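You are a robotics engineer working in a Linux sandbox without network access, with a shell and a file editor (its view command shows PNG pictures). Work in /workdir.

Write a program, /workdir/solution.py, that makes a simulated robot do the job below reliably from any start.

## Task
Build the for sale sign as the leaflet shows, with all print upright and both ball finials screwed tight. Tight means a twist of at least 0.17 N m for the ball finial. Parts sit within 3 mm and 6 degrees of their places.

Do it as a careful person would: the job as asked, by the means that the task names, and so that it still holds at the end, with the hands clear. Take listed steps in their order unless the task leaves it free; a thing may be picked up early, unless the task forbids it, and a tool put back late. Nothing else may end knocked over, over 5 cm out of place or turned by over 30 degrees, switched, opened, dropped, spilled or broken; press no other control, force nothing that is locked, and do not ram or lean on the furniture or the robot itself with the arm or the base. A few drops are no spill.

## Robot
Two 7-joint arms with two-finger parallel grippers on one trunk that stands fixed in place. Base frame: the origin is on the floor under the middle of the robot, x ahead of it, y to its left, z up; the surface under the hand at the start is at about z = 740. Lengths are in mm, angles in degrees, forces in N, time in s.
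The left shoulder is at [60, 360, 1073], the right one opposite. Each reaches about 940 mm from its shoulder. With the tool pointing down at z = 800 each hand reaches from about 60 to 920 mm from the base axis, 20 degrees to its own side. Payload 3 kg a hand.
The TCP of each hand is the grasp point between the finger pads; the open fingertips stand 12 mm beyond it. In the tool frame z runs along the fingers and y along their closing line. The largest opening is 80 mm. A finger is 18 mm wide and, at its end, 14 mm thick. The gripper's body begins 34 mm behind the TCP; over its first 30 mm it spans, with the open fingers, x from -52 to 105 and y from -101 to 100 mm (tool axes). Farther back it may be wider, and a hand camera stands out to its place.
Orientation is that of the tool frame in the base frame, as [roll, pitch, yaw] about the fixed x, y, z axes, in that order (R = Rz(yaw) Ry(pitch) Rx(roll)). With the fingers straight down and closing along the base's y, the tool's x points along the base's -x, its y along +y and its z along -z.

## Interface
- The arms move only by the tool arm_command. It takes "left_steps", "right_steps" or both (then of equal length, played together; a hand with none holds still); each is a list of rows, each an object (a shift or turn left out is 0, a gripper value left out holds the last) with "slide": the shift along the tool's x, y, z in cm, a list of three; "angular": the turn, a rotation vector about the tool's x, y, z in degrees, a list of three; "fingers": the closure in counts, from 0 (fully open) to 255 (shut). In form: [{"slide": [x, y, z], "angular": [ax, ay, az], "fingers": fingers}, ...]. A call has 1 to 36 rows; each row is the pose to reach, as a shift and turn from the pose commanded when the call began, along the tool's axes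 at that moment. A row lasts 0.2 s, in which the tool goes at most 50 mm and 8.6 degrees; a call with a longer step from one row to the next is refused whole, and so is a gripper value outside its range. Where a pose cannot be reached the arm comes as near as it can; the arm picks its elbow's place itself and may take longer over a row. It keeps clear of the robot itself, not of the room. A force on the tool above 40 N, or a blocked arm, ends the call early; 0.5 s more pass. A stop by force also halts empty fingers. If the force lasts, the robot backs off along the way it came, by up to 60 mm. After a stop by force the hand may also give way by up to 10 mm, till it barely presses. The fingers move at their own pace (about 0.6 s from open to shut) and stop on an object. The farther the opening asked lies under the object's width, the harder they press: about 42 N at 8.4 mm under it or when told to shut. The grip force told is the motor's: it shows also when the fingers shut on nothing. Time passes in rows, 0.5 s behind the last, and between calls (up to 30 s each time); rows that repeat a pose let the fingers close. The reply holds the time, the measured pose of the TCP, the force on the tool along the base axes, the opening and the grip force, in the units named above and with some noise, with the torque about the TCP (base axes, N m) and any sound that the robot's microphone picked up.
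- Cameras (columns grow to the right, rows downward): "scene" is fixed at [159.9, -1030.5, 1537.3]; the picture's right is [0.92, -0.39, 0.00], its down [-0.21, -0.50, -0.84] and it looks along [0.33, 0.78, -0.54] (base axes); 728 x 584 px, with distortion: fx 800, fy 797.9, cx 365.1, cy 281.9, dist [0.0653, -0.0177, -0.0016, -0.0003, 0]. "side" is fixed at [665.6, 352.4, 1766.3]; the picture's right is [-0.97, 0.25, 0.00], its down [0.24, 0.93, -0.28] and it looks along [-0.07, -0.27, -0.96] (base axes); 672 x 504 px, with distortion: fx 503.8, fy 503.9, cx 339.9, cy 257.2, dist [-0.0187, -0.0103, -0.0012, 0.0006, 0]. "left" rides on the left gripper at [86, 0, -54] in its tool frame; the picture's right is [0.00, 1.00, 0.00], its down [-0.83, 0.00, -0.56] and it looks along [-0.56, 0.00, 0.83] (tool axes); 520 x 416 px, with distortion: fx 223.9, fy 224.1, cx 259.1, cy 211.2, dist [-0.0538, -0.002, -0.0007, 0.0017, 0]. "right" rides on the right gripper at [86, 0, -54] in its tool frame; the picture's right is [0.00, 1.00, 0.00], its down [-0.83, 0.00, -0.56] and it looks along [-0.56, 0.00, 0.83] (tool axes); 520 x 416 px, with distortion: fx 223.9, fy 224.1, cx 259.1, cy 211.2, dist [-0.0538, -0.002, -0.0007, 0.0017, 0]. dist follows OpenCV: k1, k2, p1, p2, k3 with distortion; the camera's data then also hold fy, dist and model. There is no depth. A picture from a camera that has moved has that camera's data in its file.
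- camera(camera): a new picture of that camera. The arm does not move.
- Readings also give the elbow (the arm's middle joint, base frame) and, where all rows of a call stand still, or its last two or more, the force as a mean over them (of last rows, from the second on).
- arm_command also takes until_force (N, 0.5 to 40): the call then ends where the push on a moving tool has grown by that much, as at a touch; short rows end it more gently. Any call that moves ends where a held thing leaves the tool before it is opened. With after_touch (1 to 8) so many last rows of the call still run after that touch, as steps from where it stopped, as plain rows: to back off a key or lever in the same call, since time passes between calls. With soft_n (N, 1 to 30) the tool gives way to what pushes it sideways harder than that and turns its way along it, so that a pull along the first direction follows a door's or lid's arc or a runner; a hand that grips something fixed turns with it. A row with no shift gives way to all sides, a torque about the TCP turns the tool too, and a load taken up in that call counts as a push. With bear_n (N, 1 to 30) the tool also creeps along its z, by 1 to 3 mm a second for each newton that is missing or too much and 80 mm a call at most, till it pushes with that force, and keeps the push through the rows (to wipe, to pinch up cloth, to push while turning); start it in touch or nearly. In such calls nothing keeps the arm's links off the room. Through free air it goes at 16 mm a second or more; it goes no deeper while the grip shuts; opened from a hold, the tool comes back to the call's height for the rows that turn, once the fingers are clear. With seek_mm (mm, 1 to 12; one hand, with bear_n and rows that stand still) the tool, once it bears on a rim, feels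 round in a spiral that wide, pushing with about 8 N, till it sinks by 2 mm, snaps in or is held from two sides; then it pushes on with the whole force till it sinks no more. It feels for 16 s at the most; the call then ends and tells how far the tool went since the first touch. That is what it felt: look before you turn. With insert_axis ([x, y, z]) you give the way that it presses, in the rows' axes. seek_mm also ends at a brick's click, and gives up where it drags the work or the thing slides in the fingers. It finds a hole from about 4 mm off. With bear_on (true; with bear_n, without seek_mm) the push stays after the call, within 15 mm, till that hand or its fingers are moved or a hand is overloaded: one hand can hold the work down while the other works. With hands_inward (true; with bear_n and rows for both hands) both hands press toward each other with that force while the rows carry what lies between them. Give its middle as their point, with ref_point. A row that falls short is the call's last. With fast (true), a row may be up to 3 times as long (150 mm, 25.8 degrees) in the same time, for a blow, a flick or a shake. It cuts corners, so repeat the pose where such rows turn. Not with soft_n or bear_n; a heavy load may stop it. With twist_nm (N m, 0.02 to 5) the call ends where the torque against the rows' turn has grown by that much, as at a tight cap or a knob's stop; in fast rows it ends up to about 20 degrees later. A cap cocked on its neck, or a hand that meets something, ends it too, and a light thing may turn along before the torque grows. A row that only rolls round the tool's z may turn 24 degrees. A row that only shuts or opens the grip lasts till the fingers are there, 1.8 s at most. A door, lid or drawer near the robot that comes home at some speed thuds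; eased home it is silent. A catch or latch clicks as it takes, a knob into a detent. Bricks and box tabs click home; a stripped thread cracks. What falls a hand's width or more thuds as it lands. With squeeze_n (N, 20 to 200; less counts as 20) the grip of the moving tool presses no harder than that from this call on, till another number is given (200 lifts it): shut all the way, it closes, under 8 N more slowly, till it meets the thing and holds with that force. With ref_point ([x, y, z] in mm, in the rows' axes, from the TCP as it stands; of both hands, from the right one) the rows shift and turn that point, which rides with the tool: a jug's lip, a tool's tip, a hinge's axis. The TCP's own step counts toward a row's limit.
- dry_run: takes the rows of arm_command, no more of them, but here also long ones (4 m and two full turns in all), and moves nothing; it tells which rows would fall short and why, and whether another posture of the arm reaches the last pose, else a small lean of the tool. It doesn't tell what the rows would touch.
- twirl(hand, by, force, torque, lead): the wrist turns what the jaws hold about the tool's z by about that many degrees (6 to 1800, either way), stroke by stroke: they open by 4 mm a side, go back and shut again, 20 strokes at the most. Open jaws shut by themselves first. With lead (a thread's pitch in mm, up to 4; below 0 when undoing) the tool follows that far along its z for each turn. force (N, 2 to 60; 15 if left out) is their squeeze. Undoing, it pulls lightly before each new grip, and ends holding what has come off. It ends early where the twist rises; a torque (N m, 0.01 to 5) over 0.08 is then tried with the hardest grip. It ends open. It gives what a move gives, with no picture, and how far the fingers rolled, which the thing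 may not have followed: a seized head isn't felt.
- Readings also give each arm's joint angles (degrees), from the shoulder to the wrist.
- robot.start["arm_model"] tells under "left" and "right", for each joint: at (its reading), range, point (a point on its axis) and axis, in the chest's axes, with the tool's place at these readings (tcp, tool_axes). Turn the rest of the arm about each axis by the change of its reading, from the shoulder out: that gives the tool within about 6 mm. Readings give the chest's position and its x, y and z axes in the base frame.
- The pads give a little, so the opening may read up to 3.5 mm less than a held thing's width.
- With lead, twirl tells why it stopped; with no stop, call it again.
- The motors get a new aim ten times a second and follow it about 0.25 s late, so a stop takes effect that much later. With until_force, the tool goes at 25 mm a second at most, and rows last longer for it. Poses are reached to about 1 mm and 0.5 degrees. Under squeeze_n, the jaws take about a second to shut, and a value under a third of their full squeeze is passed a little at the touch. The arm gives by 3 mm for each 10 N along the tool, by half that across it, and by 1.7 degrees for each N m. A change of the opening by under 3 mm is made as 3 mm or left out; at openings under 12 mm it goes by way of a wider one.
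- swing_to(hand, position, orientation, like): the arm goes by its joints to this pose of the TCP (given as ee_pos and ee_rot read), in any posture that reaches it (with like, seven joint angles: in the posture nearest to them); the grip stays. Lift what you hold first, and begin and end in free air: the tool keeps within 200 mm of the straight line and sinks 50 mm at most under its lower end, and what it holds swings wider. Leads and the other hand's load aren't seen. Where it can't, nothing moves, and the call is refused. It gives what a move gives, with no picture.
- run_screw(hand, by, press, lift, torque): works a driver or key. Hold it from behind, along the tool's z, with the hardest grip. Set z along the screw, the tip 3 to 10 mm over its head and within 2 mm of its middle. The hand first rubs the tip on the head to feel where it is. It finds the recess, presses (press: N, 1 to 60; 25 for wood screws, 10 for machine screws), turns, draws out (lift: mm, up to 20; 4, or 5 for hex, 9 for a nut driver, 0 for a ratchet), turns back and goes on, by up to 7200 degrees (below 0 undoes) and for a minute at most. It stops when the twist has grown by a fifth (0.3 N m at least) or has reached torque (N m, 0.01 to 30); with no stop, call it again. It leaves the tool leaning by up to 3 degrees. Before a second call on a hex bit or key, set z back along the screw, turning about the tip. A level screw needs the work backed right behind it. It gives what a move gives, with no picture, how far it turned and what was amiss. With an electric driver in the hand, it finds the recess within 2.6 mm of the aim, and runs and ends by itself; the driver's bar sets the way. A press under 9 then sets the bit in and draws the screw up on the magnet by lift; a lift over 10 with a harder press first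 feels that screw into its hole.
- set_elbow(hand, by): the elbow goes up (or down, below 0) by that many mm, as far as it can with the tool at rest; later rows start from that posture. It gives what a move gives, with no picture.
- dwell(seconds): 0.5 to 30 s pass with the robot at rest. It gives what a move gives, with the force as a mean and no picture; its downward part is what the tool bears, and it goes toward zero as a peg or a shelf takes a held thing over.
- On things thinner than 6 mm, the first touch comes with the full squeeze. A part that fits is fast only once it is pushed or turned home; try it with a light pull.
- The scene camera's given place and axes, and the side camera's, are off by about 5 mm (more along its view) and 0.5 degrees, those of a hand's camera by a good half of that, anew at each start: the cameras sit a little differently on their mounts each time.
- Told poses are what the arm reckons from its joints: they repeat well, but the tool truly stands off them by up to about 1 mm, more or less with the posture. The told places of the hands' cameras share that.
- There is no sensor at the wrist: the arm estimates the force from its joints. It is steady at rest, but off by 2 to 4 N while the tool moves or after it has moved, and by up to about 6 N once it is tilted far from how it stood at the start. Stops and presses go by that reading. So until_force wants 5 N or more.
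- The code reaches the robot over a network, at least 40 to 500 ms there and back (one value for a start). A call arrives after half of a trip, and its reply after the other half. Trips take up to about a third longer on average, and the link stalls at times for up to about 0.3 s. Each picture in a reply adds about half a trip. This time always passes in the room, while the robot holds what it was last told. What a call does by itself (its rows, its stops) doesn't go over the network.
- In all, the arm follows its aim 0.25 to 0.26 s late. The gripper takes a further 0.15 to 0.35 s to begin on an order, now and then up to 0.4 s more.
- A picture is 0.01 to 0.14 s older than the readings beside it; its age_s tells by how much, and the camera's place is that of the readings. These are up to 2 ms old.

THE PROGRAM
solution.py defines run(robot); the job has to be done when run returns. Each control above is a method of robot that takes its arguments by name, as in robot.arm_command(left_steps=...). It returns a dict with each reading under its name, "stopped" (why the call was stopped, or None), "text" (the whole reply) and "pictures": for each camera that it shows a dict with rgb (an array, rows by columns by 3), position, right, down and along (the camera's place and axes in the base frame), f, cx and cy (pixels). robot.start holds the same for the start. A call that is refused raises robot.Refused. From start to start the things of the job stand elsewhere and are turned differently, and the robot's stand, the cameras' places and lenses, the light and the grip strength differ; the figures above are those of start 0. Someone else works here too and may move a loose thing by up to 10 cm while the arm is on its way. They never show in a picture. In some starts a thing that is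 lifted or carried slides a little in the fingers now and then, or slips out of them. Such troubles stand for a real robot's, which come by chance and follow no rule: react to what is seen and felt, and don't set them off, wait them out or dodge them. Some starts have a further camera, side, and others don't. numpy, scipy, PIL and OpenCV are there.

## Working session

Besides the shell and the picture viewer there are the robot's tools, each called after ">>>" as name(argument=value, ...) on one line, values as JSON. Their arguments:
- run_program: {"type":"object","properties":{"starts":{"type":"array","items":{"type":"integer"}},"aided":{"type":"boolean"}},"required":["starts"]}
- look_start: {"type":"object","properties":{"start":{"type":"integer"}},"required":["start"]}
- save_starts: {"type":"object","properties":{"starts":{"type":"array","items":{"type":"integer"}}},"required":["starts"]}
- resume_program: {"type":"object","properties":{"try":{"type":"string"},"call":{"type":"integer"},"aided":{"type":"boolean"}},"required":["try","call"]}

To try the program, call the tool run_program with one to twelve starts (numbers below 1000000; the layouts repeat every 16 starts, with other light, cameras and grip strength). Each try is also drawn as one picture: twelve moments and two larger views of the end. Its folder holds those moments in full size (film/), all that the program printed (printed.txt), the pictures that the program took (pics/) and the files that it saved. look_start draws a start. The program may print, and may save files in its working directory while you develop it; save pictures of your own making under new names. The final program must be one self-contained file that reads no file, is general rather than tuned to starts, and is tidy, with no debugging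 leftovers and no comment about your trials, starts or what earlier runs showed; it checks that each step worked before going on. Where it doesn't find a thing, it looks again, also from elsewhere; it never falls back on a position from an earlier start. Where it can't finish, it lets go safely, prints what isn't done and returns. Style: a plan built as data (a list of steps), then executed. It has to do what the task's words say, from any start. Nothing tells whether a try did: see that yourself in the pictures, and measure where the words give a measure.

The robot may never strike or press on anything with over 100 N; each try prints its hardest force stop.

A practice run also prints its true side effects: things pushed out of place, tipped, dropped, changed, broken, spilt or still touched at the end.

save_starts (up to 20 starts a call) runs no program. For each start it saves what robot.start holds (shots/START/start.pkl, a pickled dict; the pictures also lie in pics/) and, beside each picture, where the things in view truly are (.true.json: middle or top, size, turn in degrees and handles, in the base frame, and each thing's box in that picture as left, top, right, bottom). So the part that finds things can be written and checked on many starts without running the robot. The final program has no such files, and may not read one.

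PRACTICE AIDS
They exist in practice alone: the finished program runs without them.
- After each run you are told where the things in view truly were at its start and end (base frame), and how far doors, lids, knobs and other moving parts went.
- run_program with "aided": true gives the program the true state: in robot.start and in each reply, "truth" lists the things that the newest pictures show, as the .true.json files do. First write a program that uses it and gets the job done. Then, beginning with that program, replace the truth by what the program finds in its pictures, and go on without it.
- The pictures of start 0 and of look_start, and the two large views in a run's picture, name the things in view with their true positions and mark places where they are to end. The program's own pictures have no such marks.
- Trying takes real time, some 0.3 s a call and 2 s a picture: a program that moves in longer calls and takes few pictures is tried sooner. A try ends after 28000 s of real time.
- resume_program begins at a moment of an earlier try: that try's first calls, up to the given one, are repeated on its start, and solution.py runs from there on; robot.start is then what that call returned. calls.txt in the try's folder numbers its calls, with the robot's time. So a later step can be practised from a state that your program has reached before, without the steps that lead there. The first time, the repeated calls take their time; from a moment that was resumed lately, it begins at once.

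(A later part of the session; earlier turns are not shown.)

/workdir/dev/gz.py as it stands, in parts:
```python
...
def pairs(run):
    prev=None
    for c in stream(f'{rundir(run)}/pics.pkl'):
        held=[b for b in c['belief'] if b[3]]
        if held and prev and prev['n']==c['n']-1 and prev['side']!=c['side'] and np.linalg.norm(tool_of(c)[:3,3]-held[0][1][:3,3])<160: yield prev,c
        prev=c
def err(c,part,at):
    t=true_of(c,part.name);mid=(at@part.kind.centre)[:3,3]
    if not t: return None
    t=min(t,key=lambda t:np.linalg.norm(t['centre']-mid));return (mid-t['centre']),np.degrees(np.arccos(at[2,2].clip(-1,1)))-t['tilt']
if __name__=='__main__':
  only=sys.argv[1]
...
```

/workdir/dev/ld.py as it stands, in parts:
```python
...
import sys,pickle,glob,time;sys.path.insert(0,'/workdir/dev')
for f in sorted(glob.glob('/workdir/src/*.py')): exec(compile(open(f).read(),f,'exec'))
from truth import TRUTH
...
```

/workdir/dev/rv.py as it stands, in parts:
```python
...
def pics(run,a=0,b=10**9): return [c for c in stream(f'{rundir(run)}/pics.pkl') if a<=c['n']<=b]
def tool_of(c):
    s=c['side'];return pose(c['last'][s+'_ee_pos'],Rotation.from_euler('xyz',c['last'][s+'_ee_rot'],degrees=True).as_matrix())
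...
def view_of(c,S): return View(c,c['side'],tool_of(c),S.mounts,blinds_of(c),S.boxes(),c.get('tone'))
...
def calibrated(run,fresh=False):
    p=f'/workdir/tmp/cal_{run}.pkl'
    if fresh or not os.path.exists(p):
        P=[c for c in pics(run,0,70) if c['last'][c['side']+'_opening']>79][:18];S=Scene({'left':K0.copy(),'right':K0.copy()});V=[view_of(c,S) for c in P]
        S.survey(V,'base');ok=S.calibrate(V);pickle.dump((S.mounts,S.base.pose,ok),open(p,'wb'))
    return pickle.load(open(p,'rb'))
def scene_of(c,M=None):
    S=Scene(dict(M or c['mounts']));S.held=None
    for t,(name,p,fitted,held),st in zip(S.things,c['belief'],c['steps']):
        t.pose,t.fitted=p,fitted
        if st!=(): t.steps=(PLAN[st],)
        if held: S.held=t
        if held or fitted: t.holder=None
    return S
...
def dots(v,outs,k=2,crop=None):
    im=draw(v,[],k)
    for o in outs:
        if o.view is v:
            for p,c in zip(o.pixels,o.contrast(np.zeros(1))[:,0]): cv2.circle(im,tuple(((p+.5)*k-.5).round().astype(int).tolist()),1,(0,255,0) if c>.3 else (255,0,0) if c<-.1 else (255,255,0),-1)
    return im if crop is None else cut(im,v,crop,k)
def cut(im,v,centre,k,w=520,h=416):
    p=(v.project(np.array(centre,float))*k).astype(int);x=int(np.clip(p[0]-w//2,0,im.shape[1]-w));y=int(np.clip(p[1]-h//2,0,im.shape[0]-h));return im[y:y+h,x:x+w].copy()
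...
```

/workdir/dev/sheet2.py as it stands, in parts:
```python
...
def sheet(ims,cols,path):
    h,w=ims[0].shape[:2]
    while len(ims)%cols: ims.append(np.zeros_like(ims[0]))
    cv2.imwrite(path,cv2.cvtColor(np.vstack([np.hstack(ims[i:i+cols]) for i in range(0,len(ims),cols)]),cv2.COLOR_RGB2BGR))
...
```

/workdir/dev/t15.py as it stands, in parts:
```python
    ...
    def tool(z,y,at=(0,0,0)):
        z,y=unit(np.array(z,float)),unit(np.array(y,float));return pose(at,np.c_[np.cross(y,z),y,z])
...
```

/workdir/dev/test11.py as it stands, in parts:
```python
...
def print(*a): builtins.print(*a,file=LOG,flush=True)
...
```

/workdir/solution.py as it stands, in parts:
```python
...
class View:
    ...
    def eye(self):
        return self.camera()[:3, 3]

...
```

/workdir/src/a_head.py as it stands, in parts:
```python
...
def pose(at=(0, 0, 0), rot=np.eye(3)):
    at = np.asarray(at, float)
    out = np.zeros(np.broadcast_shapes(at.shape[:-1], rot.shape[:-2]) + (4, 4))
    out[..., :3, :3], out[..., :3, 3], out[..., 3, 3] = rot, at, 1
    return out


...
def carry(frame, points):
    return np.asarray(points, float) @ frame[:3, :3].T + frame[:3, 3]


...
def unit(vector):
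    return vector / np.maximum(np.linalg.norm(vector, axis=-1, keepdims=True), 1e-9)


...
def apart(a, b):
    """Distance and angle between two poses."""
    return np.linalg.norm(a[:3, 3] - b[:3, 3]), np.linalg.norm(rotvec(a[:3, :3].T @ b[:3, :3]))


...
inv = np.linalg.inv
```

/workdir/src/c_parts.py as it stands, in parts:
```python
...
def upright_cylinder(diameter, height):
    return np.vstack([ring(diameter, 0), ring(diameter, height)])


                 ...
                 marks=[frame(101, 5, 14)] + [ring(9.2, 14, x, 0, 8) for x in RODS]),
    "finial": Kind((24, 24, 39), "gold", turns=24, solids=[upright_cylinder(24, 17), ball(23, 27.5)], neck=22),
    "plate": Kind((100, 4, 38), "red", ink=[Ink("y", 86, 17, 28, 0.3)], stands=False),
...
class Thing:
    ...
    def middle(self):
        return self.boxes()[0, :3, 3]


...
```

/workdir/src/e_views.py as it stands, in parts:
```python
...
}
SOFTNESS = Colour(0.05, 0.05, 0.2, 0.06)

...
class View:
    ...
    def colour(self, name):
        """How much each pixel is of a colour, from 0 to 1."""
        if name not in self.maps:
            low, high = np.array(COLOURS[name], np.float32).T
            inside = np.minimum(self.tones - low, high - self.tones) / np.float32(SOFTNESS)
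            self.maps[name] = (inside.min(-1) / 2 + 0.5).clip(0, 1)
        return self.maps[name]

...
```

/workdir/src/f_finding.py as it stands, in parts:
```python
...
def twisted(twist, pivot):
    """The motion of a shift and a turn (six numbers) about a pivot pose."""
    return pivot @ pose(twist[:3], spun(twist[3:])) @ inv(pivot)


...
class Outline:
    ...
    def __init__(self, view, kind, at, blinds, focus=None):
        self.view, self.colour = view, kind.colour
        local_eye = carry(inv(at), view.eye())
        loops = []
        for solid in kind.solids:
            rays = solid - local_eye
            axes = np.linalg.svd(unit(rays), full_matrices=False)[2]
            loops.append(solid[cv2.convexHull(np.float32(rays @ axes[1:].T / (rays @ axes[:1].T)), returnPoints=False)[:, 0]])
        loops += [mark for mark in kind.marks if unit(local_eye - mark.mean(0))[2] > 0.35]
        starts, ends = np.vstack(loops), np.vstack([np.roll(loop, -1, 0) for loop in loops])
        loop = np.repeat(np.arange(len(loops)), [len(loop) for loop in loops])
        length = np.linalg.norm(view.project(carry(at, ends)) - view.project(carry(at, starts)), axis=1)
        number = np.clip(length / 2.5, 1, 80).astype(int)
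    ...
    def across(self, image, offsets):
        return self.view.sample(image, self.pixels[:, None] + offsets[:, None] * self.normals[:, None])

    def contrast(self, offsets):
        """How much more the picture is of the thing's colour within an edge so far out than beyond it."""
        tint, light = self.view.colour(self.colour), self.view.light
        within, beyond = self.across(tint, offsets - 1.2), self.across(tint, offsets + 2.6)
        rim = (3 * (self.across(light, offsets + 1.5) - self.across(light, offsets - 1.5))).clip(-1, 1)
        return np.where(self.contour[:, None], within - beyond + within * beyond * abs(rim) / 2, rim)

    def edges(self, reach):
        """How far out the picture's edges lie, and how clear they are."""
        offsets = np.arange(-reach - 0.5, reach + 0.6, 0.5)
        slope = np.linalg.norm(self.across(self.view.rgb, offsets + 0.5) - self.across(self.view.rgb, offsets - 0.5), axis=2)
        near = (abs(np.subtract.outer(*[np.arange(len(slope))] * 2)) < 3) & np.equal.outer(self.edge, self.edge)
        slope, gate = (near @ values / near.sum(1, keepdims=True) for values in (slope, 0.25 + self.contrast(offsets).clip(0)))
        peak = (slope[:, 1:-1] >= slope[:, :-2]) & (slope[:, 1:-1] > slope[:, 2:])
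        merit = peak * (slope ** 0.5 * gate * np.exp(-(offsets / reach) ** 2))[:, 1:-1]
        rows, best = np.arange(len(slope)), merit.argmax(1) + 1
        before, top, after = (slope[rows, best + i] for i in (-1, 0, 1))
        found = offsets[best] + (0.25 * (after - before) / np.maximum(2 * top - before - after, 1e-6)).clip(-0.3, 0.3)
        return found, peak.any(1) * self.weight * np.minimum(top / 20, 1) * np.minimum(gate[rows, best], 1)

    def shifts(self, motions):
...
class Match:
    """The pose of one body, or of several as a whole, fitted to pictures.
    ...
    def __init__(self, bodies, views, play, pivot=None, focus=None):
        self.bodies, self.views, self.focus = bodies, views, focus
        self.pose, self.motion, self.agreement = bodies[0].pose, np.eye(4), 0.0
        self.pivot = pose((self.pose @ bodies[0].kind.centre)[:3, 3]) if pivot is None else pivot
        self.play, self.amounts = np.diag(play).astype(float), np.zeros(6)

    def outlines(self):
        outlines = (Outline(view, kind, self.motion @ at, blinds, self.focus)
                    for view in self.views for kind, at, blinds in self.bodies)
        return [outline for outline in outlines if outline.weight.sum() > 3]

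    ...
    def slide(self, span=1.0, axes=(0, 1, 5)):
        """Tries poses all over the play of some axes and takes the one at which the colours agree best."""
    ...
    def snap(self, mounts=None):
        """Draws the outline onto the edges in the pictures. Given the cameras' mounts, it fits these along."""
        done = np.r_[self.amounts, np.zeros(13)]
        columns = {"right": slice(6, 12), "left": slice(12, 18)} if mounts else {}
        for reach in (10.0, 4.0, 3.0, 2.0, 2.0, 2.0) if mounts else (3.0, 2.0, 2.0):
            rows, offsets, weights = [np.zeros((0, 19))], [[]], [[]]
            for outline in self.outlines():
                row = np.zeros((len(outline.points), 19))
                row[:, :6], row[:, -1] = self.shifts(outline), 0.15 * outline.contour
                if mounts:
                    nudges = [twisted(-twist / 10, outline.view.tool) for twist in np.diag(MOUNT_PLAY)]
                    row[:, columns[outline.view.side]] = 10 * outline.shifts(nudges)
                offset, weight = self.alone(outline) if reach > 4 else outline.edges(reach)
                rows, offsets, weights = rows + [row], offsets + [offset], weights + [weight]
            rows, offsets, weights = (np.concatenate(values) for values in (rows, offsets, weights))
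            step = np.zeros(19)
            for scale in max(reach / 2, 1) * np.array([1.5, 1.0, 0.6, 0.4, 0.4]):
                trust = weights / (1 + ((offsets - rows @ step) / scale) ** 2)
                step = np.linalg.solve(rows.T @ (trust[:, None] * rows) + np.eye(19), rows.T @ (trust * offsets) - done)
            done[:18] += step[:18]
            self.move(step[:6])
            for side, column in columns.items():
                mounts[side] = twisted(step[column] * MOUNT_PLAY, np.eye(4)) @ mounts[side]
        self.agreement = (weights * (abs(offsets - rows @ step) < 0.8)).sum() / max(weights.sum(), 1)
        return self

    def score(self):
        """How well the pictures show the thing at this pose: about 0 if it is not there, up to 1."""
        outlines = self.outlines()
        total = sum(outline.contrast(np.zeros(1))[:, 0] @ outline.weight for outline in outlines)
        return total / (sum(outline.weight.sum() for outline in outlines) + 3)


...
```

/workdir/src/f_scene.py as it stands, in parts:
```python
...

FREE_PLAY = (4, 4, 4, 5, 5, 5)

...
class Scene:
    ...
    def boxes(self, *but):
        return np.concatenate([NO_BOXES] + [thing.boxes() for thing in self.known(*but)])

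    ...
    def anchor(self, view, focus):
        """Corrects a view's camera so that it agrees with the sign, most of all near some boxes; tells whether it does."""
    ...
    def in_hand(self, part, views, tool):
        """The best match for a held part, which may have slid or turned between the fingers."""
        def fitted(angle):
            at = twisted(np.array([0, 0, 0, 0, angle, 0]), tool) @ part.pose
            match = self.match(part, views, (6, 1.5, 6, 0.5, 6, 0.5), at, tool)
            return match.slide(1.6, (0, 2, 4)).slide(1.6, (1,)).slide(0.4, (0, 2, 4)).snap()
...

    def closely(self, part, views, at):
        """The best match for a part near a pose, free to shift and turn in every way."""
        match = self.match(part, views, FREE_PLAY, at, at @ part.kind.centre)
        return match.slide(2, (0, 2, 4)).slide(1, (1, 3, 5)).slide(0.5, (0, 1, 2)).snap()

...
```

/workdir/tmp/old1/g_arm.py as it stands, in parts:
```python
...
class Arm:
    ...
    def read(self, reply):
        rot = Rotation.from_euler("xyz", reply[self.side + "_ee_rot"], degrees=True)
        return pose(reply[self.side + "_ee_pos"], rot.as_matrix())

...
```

View /workdir/tmp/s.png

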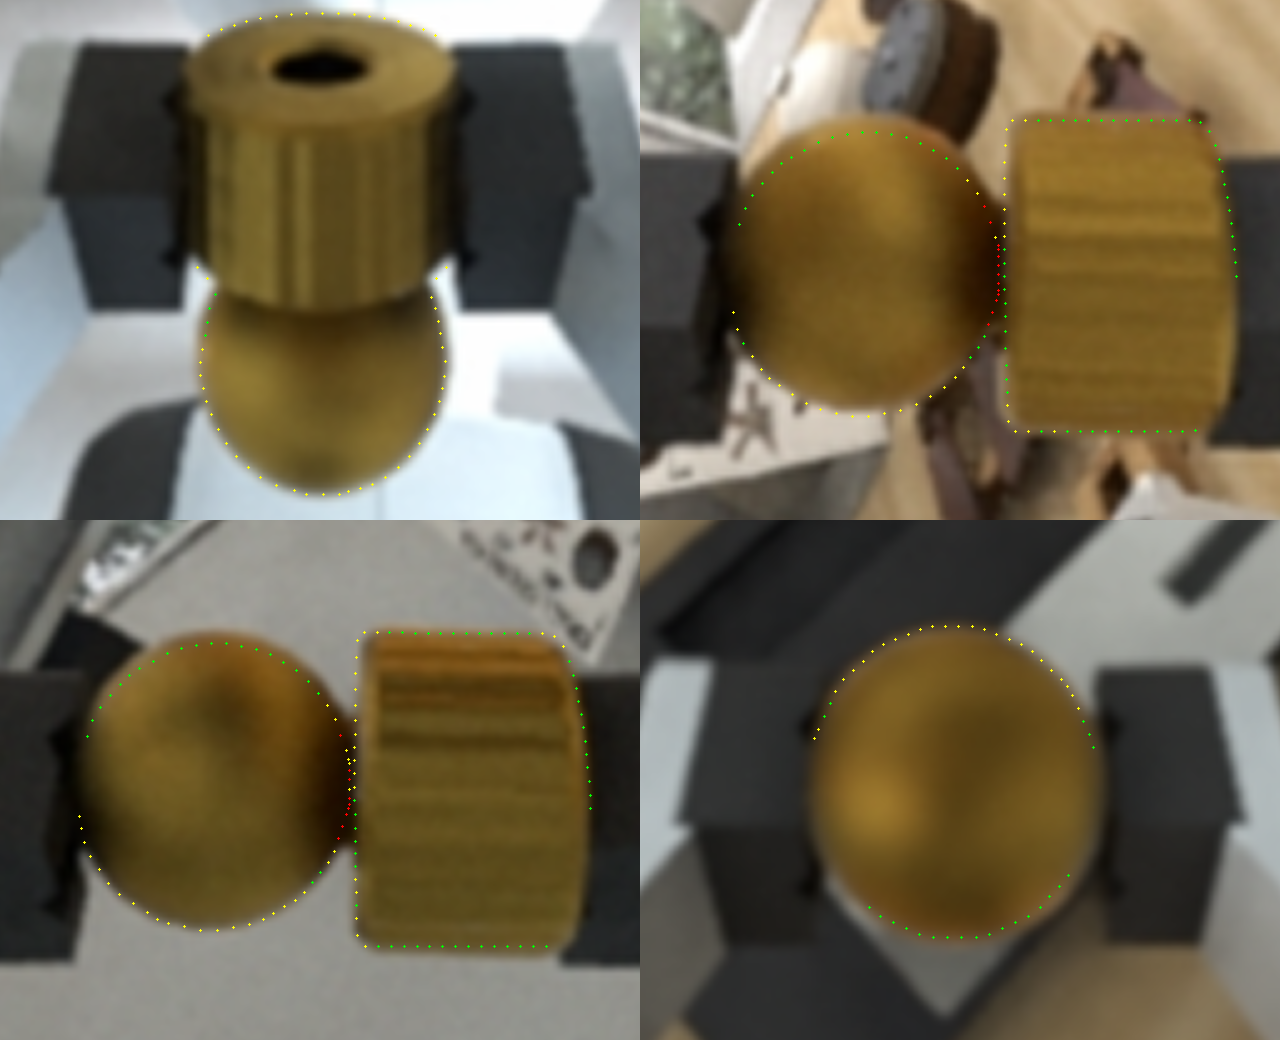

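```bash
cd /workdir; cat > dev/ed.py <<'EOF'
def sub(f,a,b):
    f=f if '/' in f else next(p for p in __import__('glob').glob('/workdir/src/*.py') if p.split('/')[-1].startswith(f))
    s=open(f).read();assert s.count(a)==1,(s.count(a),f,a);open(f,'w').write(s.replace(a,b))
def between(f,a,b,new):
    "replace from the start of a up to (not including) b"
    f=f if '/' in f else next(p for p in __import__('glob').glob('/workdir/src/*.py') if p.split('/')[-1].startswith(f))
    s=open(f).read();assert s.count(a)==1,(s.count(a),f,a);i=s.index(a);j=s.index(b,i+1) if b else len(s);open(f,'w').write(s[:i]+new+s[j:])
EOF
python3 - <<'EOF'
exec(open('dev/ed.py').read())
sub('c_','upright_cylinder(24, 17)','upright_cylinder(24, 16)')
sub('e_','''            self.maps[name] = (inside.min(-1) / 2 + 0.5).clip(0, 1)
''','''            tint = (inside.min(-1) / 2 + 0.5).clip(0, 1)
            self.maps[name] = cv2.morphologyEx(tint, cv2.MORPH_CLOSE, np.ones((5, 5))) if name in PRINTED else tint
''')
sub('e_','SOFTNESS =','PRINTED = ("navy", "red", "green", "teal", "yellow", "orange")     # gaps in these are letters and lines\nSOFTNESS =')
sub('f_f','''        within, beyond = self.across(tint, offsets - 1.2), self.across(tint, offsets + 2.6)
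''','''        within = np.maximum(self.across(tint, offsets - 1.2), 0.8 * self.across(tint, offsets - 1.2 - 1.3 * self.scale))
        beyond = self.across(tint, offsets + 2.6)
''')
sub('f_f','''        local_eye = carry(inv(at), view.eye())
''','''        local_eye = carry(inv(at), view.eye())
        self.scale = min(view.focal[0] / np.linalg.norm(local_eye - kind.centre[:3, 3]), 2.5)       # pixels a mm
''')
between('f_s','        def fitted(angle):','    def closely','''        def fitted(angle, span):
            at = twisted(np.array([0, 0, 0, 0, angle, 0]), tool) @ part.pose
            match = self.match(part, views, (5, 1.5, 5, 0.5, 5, 0.5), at, tool)
            return match.slide(span, (0, 2, 4)).slide(span, (1,)).slide(0.25, (0, 2, 4)).snap()
        near, far = fitted(0, 0.3), fitted(0, 2)
        if max(near.score(), far.score()) < 0.45 or max(near.agreement, far.agreement) < 0.7:
            far = max([far] + [fitted(angle, 2) for angle in (-15, 15, -30, 30, -50, 50, -70, 70)], key=Match.score)
        return far if far.score() > 1.15 * near.score() + 0.04 else near

''')
EOF
python3 dev/gz.py all 016_start0 > tmp/o1.txt & python3 dev/gz.py all 016_start3 > tmp/o2.txt; python3 dev/gz.py finial 016_start1;  wait; grep -v post tmp/o1.txt tmp/o2.txt -h
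```

```text
start1 459 finial [ 0.7  0.1 -0.4] | [ 0.2 -0.   0.2] t1 r-2 s0.67 a0.79 | [-0.   0.   0.3] t1 r-2 s0.70 a0.83
start1 465 finial [-3.4  0.7 -2. ] | [-0.2 -0.7  0.4] t-1 r-2 s0.60 a0.77 | [-0.3 -0.7  0.5] t-1 r-4 s0.63 a0.81
start1 471 finial [-3.5  1.8  0.4] | [ 0.2 -0.1  0.5] t-1 r-2 s0.63 a0.82 | [-0.1 -0.1  0.7] t-1 r-2 s0.71 a0.86
start1 489 finial [-1.1  0.   0.7] | [ 0.5 -1.6 -0.6] t-1 r1 s0.74 a0.88 | [ 0.8 -1.6 -1.4] t-1 r-1 s0.73 a0.97
start0 234 strip [ 0.8  0.5 -0.2] | [ 1.   1.4 -0.3] t0 r-0 s0.86 a0.92 | [0.2 1.4 1.5] t0 r-0 s0.91 a0.93
start0 243 strip [ 0.7  1.  -0.5] | [0.4 0.4 0.2] t0 r-0 s0.86 a1.00 | [-0.5  0.4  0.7] t1 r-1 s0.94 a1.00
start0 261 strip [-0.1  0.2  1.4] | [ 0.6  1.4 -0.4] t1 r0 s0.79 a0.93 | [2.9 1.3 0.1] t1 r-1 s0.81 a1.00
start0 264 strip [ 1.1  2.  -1.6] | [ 0.5  1.3 -1.4] t0 r-0 s0.76 a0.96 | [ 2.5  1.3 -1.3] t1 r-1 s0.74 a0.97
start0 270 strip [ 0.9  1.2 -0.7] | [ 0.3  1.  -0.8] t-1 r-0 s0.75 a0.88 | [-0.   1.  -0.7] t-1 r-1 s0.75 a1.00
start0 274 strip [ 2.5  1.4 -0.7] | [ 2.7  1.5 -0. ] t-1 r0 s0.86 a1.00 | [ 2.5  1.4 -0.7] t-1 r-0 s0.00 a0.00
start0 301 panel [-1.  -0.1 -0.4] | [-0.5 -1.4 -0.1] t1 r-0 s0.76 a0.76 | [-0.8 -0.9  1.5] t1 r-1 s0.78 a0.88
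start0 304 panel [ 0.3 -1.1  0.5] | [ 0.1 -0.7  0.5] t0 r0 s0.82 a0.99 | [ 0.7 -0.9  2. ] t1 r-1 s0.80 a0.92
start0 310 panel [ 0.6 -0.   0.9] | [ 0.1 -0.3  0.6] t0 r-0 s0.84 a0.97 | [-0.6 -0.3  2.4] t0 r-1 s0.86 a0.93
start0 314 panel [ 0.2 -0.9 -0.1] | [-0.1 -1.4  0.5] t1 r-1 s0.87 a0.95 | [ 0.7 -1.3  2.8] t1 r1 s0.87 a0.95
start0 318 panel [ 5.2 -1.2 -3.5] | [ 6.2 -1.1  0.3] t-1 r2 s0.78 a0.92 | [ 6.9 -1.1  1.6] t-0 r2 s0.84 a0.94
start3 270 strip [ 0.9 -0.8  0.7] | [ 0.2 -1.  -0.2] t0 r-0 s0.88 a0.97 | [-0.  -1.  -0.4] t0 r0 s0.95 a0.96
start3 288 strip [-0.7 -0.2  0.1] | [ 0.8 -0.3 -0. ] t1 r0 s0.87 a0.99 | [ 3.5 -0.3 -0.2] t1 r1 s0.83 a0.97
start3 291 strip [ 0.9 -0.6 -0.5] | [ 0.9 -0.6  0.1] t1 r1 s0.87 a0.91 | [ 3.1 -0.5 -1.7] t1 r-0 s0.82 a0.97
start3 297 strip [1.  0.1 0.6] | [ 0.5  0.2 -0.4] t0 r-0 s0.87 a0.94 | [-0.3  0.3 -0.8] t1 r-0 s0.77 a0.97
start3 301 strip [ 1.  -0.5 -0.8] | [1.2 0.7 0.6] t1 r-0 s0.77 a1.00 | [ 1.  -0.5 -0.8] t1 r-0 s0.00 a0.00
start3 340 panel [-0.2  0.8 -0.3] | [-0.5  1.1 -0.2] t0 r0 s0.84 a0.96 | [-2.1  1.6  5.6] t2 r-2 s0.83 a0.80
start3 343 panel [-0.6  0.7 -0.1] | [-0.5  1.2 -0.5] t0 r0 s0.81 a0.97 | [1.  1.1 1. ] t2 r2 s0.70 a0.92
start3 349 panel [-0.7  1.  -0.3] | [-0.7  1.4 -0.1] t-0 r0 s0.82 a0.93 | [0.5 1.3 1.4] t1 r2 s0.71 a0.86
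start3 353 panel [-0.1  1.2  0.2] | [-0.4  1.   1.4] t0 r-0 s0.88 a0.88 | [ 1.   0.8 -0.5] t2 r2 s0.88 a0.70
start3 380 rail [-0.1  0.2 -0.3] | [-0.1 -0.3 -0.4] t0 r0 s0.84 a0.74 | [-0.1 -0.3 -0.2] t0 r0 s0.94 a0.74
start3 383 rail [-0.1 -0.3 -0.1] | [-0.3 -0.5 -0.7] t0 r0 s0.85 a0.72 | [-0.3 -0.5 -0.4] t0 r0 s0.94 a0.72
start3 389 rail [-0.2 -1.7  0.1] | [ 0.  -1.4  0.2] t-1 r1 s0.94 a0.73 | [ 0.1 -1.5  0.6] t-0 r1 s0.97 a0.71
start3 393 rail [ 0.3 -0.8  0.3] | [ 0.2 -0.8  0.3] t1 r-0 s0.86 a0.64 | [-0.7 -1.   1.4] t0 r0 s0.97 a0.72
start3 469 finial [ 0.  -0.2 -0.6] | [-4.5  0.3 -0.2] t22 r-5 s0.57 a0.68 | [-3.7  2.3 -0.7] t23 r-4 s0.59 a0.67
```

```bash
cd /workdir; cat > tmp/a.py <<'EOF'
exec(open('/workdir/dev/gz.py').read().split("if __name__")[0])
ims=[];run,n='016_start3',468
P=pics(run,n,n+1);S=scene_of(P[-1],calibrated(run)[0]);V=[view_of(c,S) for c in P];part=S.held;tool=tool_of(P[1])
for v in V: S.anchor(v,part.boxes());print(v.fix@part.pose-part.pose)
for angle,span in((0,.3),(0,2),(15,2),(-15,2),(30,2),(-30,2)):
    at=twisted(np.array([0,0,0,0,angle,0]),tool)@part.pose
    m=S.match(part,V,(5,1.5,5,.5,5,.5),at,tool).slide(span,(0,2,4)).slide(span,(1,)).slide(.25,(0,2,4)).snap();o=m.outlines();print(angle,m.score(),m.agreement,m.amounts)
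    ims+=[np.vstack([cut(dots(v,o,3),v,part.middle(),3,210,320) for v in V])]
ims+=[np.vstack([cut(cv2.resize(np.uint8(255*v.colour('gold'))[...,None].repeat(3,2),None,fx=3,fy=3),v,part.middle(),3,210,320) for v in V])]
sheet(ims,7,'tmp/s.png')
EOF
python3 tmp/a.py
```

```text
[[ 0.   0.   0.   0.7]
 [-0.   0.   0.  -0.3]
 [ 0.  -0.  -0.   1.2]
 [ 0.   0.   0.   0. ]]
[[ 0.   0.   0.   0.6]
 [-0.   0.  -0.  -0.9]
 [ 0.  -0.  -0.   0.1]
 [ 0.   0.   0.   0. ]]
0 0.4275142901353072 0.8322781391787499 [-0.2  1.   0.1 -0.3  0.2  0.5]
0 0.4071926256959329 0.8334941540268738 [-0.5  0.8  0.4  0.  -0.3 -0.1]
15 0.4721965686790984 0.6782375180775542 [-1.4  1.  -0.1 -0.  -0.2  0.1]
-15 0.4307864739295309 0.5846176374040701 [-1.9  1.3  1.4 -0.2  0.3  0.2]
30 0.5717750902522294 0.6838955238319542 [-0.9  0.3 -0.7  0.  -1.  -0.1]
-30 0.3517316844062797 0.7683990348271325 [-1.   0.9  1.5  0.   0.1 -0. ]
```

View /workdir/tmp/s.png

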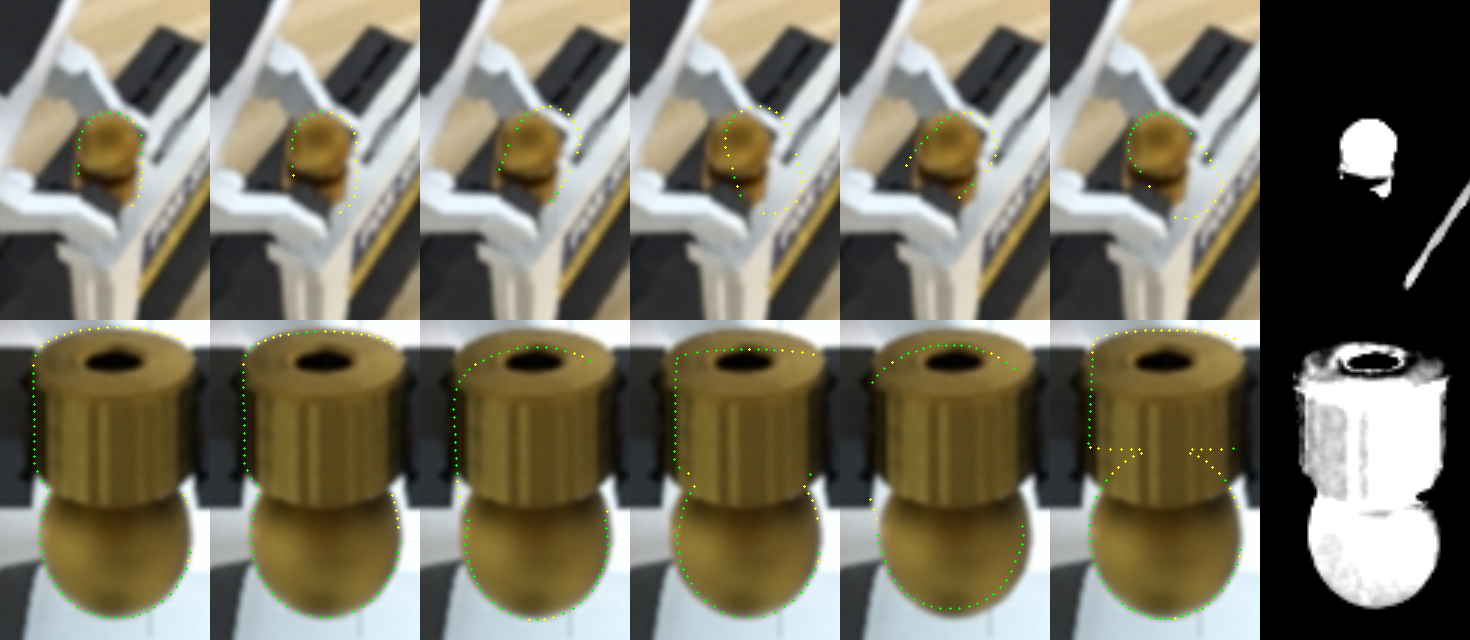

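```bash
cd /workdir; python3 - <<'EOF'
exec(open('dev/ed.py').read())
sub('f_f','''        self.pose, self.motion, self.agreement = bodies[0].pose, np.eye(4), 0.0
''','''        self.pose, self.motion = bodies[0].pose, np.eye(4)
        self.agreement = self.support = 0.0     # how much of the edges found, and of the whole outline, fits closely
''')
sub('f_f','''        return found, peak.any(1) * self.weight * np.minimum(top / 20, 1) * np.minimum(gate[rows, best], 1)
''','''        return found, peak.any(1) * self.weight * np.minimum(top / 20, 1) * np.minimum(gate[rows, best], 1)
''')
sub('f_f','''            for outline in self.outlines():
                row = np.zeros''','''            outlines = self.outlines()
            for outline in outlines:
                row = np.zeros''')
sub('f_f','''        self.agreement = (weights * (abs(offsets - rows @ step) < 0.8)).sum() / max(weights.sum(), 1)
''','''        fitting = weights @ (abs(offsets - rows @ step) < 0.8)
        self.agreement = fitting / max(weights.sum(), 1)
        self.support = fitting / (sum(outline.weight.sum() for outline in outlines) + 3)
''')
between('f_s','        near, far = fitted(0, 0.3)','    def closely','''        near, far = fitted(0, 0.3), fitted(0, 2)
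        if max(near.support, far.support) < GOOD or far.support > near.support + 0.1:
            far = max([far] + [fitted(angle, 2) for angle in (-12, 12, -25, 25, -40, 40, -55, 55, -70, 70)], key=lambda match: match.support)
        return far if far.support > 1.1 * near.support + 0.03 else near

''')
sub('f_s','FREE_PLAY =','GOOD = 0.5\nFREE_PLAY =')
EOF
cat > dev/gp.py <<'EOF'
# gauges with simulated slips
exec(open('/workdir/dev/gz.py').read().split("if __name__")[0])
rng=np.random.default_rng(1);only=sys.argv[1]
for run in sys.argv[2:]:
    M=calibrated(run)[0];last=-99
    for a,c in pairs(run):
        S=scene_of(c,M);part=S.held;e=err(c,part,part.pose)
        if only not in('all',part.name) or e is None or abs(e[1])>12 or abs(e[0]).max()>5 or (c['n']-last<14 and part.name!='finial'): continue
        last=c['n'];V=[view_of(x,S) for x in(a,c)];tool=tool_of(c);t0=time.time()
        if tool[2,3]<1100:
            for v in V: S.anchor(v,part.boxes())
        m=S.in_hand(part,V,tool);ref=m.pose;d,t=err(c,part,ref);o=[f'{d@tool[:3,:3]} t{t:.0f} s{m.score():.2f} u{m.support:.2f}']
        for mm,deg in((3,3),(6,8),(8,20),(5,45)):
            u=unit(rng.normal(size=2))*mm;part.pose=twisted(np.array([u[0],0,u[1],0,deg*rng.choice([-1,1]),0]),tool)@ref
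            m=S.in_hand(part,V,tool);x,y=apart(m.pose@part.kind.centre,ref@part.kind.centre);o.append('ok' if x<1 and y<1.5 else f'{x:.1f}mm {y:.0f}d u{m.support:.2f}')
        print(run[4:],c['n'],part.name,' | '.join(o),round(time.time()-t0),flush=True)
EOF
python3 dev/gp.py all 016_start0 016_start3 > tmp/o1.txt & python3 dev/gp.py all 016_start1;  wait; cat tmp/o1.txt
```

```text
start1 72 holder [0.1 0.7 0.1] t0 s0.57 u0.42 | ok | 2.9mm 3d u0.38 | ok | ok 9
start1 161 post [-0.3  1.4 -1.8] t-0 s0.84 u0.82 | ok | ok | ok | ok 3
start1 200 post [ 0.1  0.7 -0.7] t-0 s0.81 u0.77 | ok | ok | ok | ok 2
start1 240 strip [1.3 0.9 1.1] t0 s0.91 u0.94 | ok | ok | ok | ok 5
start1 267 strip [ 1.   0.  -0.4] t0 s0.82 u0.82 | ok | ok | ok | ok 4
start1 306 panel [-0.6  0.1 -0.4] t0 s0.59 u0.55 | ok | ok | ok | ok 6
start1 363 panel [ 0.  -0.3  0.2] t-0 s0.83 u0.88 | ok | ok | ok | ok 6
start1 381 panel [-1.8  0.1 -0.1] t-1 s0.63 u0.53 | ok | ok | ok | ok 7
start1 421 rail [ 0.7  0.4 -0.6] t1 s0.57 u0.44 | ok | ok | ok | ok 12
start1 459 finial [ 0.2 -0.   0.2] t1 s0.67 u0.65 | 0.1mm 3d u0.68 | 0.0mm 7d u0.67 | 0.1mm 33d u0.71 | 0.3mm 44d u0.61 1
start1 465 finial [-0.2 -0.7  0.4] t-1 s0.60 u0.64 | 0.0mm 3d u0.66 | 0.0mm 32d u0.71 | 0.1mm 34d u0.71 | 0.0mm 44d u0.66 2
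start1 471 finial [ 0.2 -0.1  0.5] t-1 s0.63 u0.65 | 0.3mm 2d u0.68 | 0.3mm 11d u0.71 | 0.3mm 21d u0.71 | 0.1mm 43d u0.66 1
start1 489 finial [ 0.5 -1.6 -0.6] t-1 s0.74 u0.80 | ok | ok | 3.2mm 23d u0.53 | 6.0mm 44d u0.50 2
start0 158 post [ 0.6 -0.1 -0.9] t-0 s0.61 u0.77 | 3.5mm 0d u0.68 | ok | ok | ok 3
start0 196 post [ 0.1  0.5 -1.4] t0 s0.73 u0.85 | ok | ok | ok | ok 5
start0 234 strip [ 1.   1.4 -0.3] t0 s0.86 u0.89 | ok | ok | ok | ok 4
start0 261 strip [ 0.6  1.4 -0.4] t1 s0.79 u0.88 | ok | ok | ok | ok 4
start0 301 panel [-0.2 -0.7 -0. ] t0 s0.80 u0.81 | ok | ok | ok | ok 5
start3 166 post [ 0.1  0.5 -0.2] t0 s0.70 u0.76 | ok | ok | ok | ok 3
start3 270 strip [ 0.2 -1.  -0.2] t0 s0.88 u0.95 | ok | ok | ok | ok 4
start3 288 strip [ 0.8 -0.3 -0. ] t1 s0.87 u0.96 | ok | ok | 4.1mm 8d u0.54 | ok 4
start3 340 panel [-0.5  1.1 -0.2] t0 s0.84 u0.85 | ok | ok | ok | ok 7
start3 380 rail [-0.1 -0.3 -0.4] t0 s0.84 u0.67 | ok | ok | ok | ok 8
start3 469 finial [-0.8  1.3 -0. ] t-2 s0.43 u0.55 | 1.0mm 3d u0.50 | 6.4mm 46d u0.44 | ok | 2.5mm 26d u0.44 4
```

```bash
cd /workdir; wc -l src/*.py dev/hook.py; ls runs | tail -8; cat dev/build.sh; cat dev/ed.py; cat dev/sm.sh; cat dev/lg.sh
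```

```text
   106 src/a_head.py
    74 src/b_kin.py
   248 src/c_parts.py
   553 src/d_planner.py
   133 src/e_views.py
   341 src/f_finding.py
   200 src/f_scene.py
   113 src/g_arm.py
   630 src/h_builder.py
    44 dev/hook.py
  2442 total
014_start51
014_start56
014_start57
014_start60
015_start0
016_start0
016_start1
016_start3
#!/bin/bash
# build.sh [dev files...]
cd /workdir; cat src/*.py > solution.py; for f in "$@"; do cat dev/$f >> solution.py; done; python3 -m py_compile solution.py; wc -l solution.py
def sub(f,a,b):
    f=f if '/' in f else next(p for p in __import__('glob').glob('/workdir/src/*.py') if p.split('/')[-1].startswith(f))
    s=open(f).read();assert s.count(a)==1,(s.count(a),f,a);open(f,'w').write(s.replace(a,b))
def between(f,a,b,new):
    "replace from the start of a up to (not including) b"
    f=f if '/' in f else next(p for p in __import__('glob').glob('/workdir/src/*.py') if p.split('/')[-1].startswith(f))
    s=open(f).read();assert s.count(a)==1,(s.count(a),f,a);i=s.index(a);j=s.index(b,i+1) if b else len(s);open(f,'w').write(s[:i]+new+s[j:])
#!/bin/bash
# sm.sh run [from to]: decisions only
awk -v a=${2:-0} -v b=${3:-99999} '{ if (match($0,/^  #[0-9]+/)) n=substr($0,4,RLENGTH-3)+0; if (n>=a && n<=b) { if ($0 !~ /^  #/) print n, $0; else if ($0 ~ /HELD|TRUE|left the tool|thud|click|crack|blocked|force above|short/) print $0 } }' runs/$1/log.txt | sed -e 's/arm_c //' -e "s/{'until_force': \([0-9]*\)}/u\1/" -e 's/np.float[0-9]*//g' -e 's/array//g' -e 's/  */ /g' -e 's/\[ /[/g' | grep -Ev "${X:-xxxx}" | cut -c1-${W:-200}
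#!/bin/bash
# lg.sh run from to : calls from..to without idle lines
awk -v a=$2 -v b=${3:-99999} '{ if (match($0,/^  #[0-9]+/)) n=substr($0,4,RLENGTH-3)+0; if (n>=a && n<=b) print }' runs/$1/log.txt | grep -Ev "camera (left|right)$" | sed -e 's/arm_c //' -e "s/{'until_force': \([0-9]*\)}/u\1/" -e 's/stopped in row \([0-9]*\) ([a-z]* hand)/@\1/' -e 's/\.[0-9],/,/g' -e 's/  */ /g' | cut -c1-${W:-220}
```

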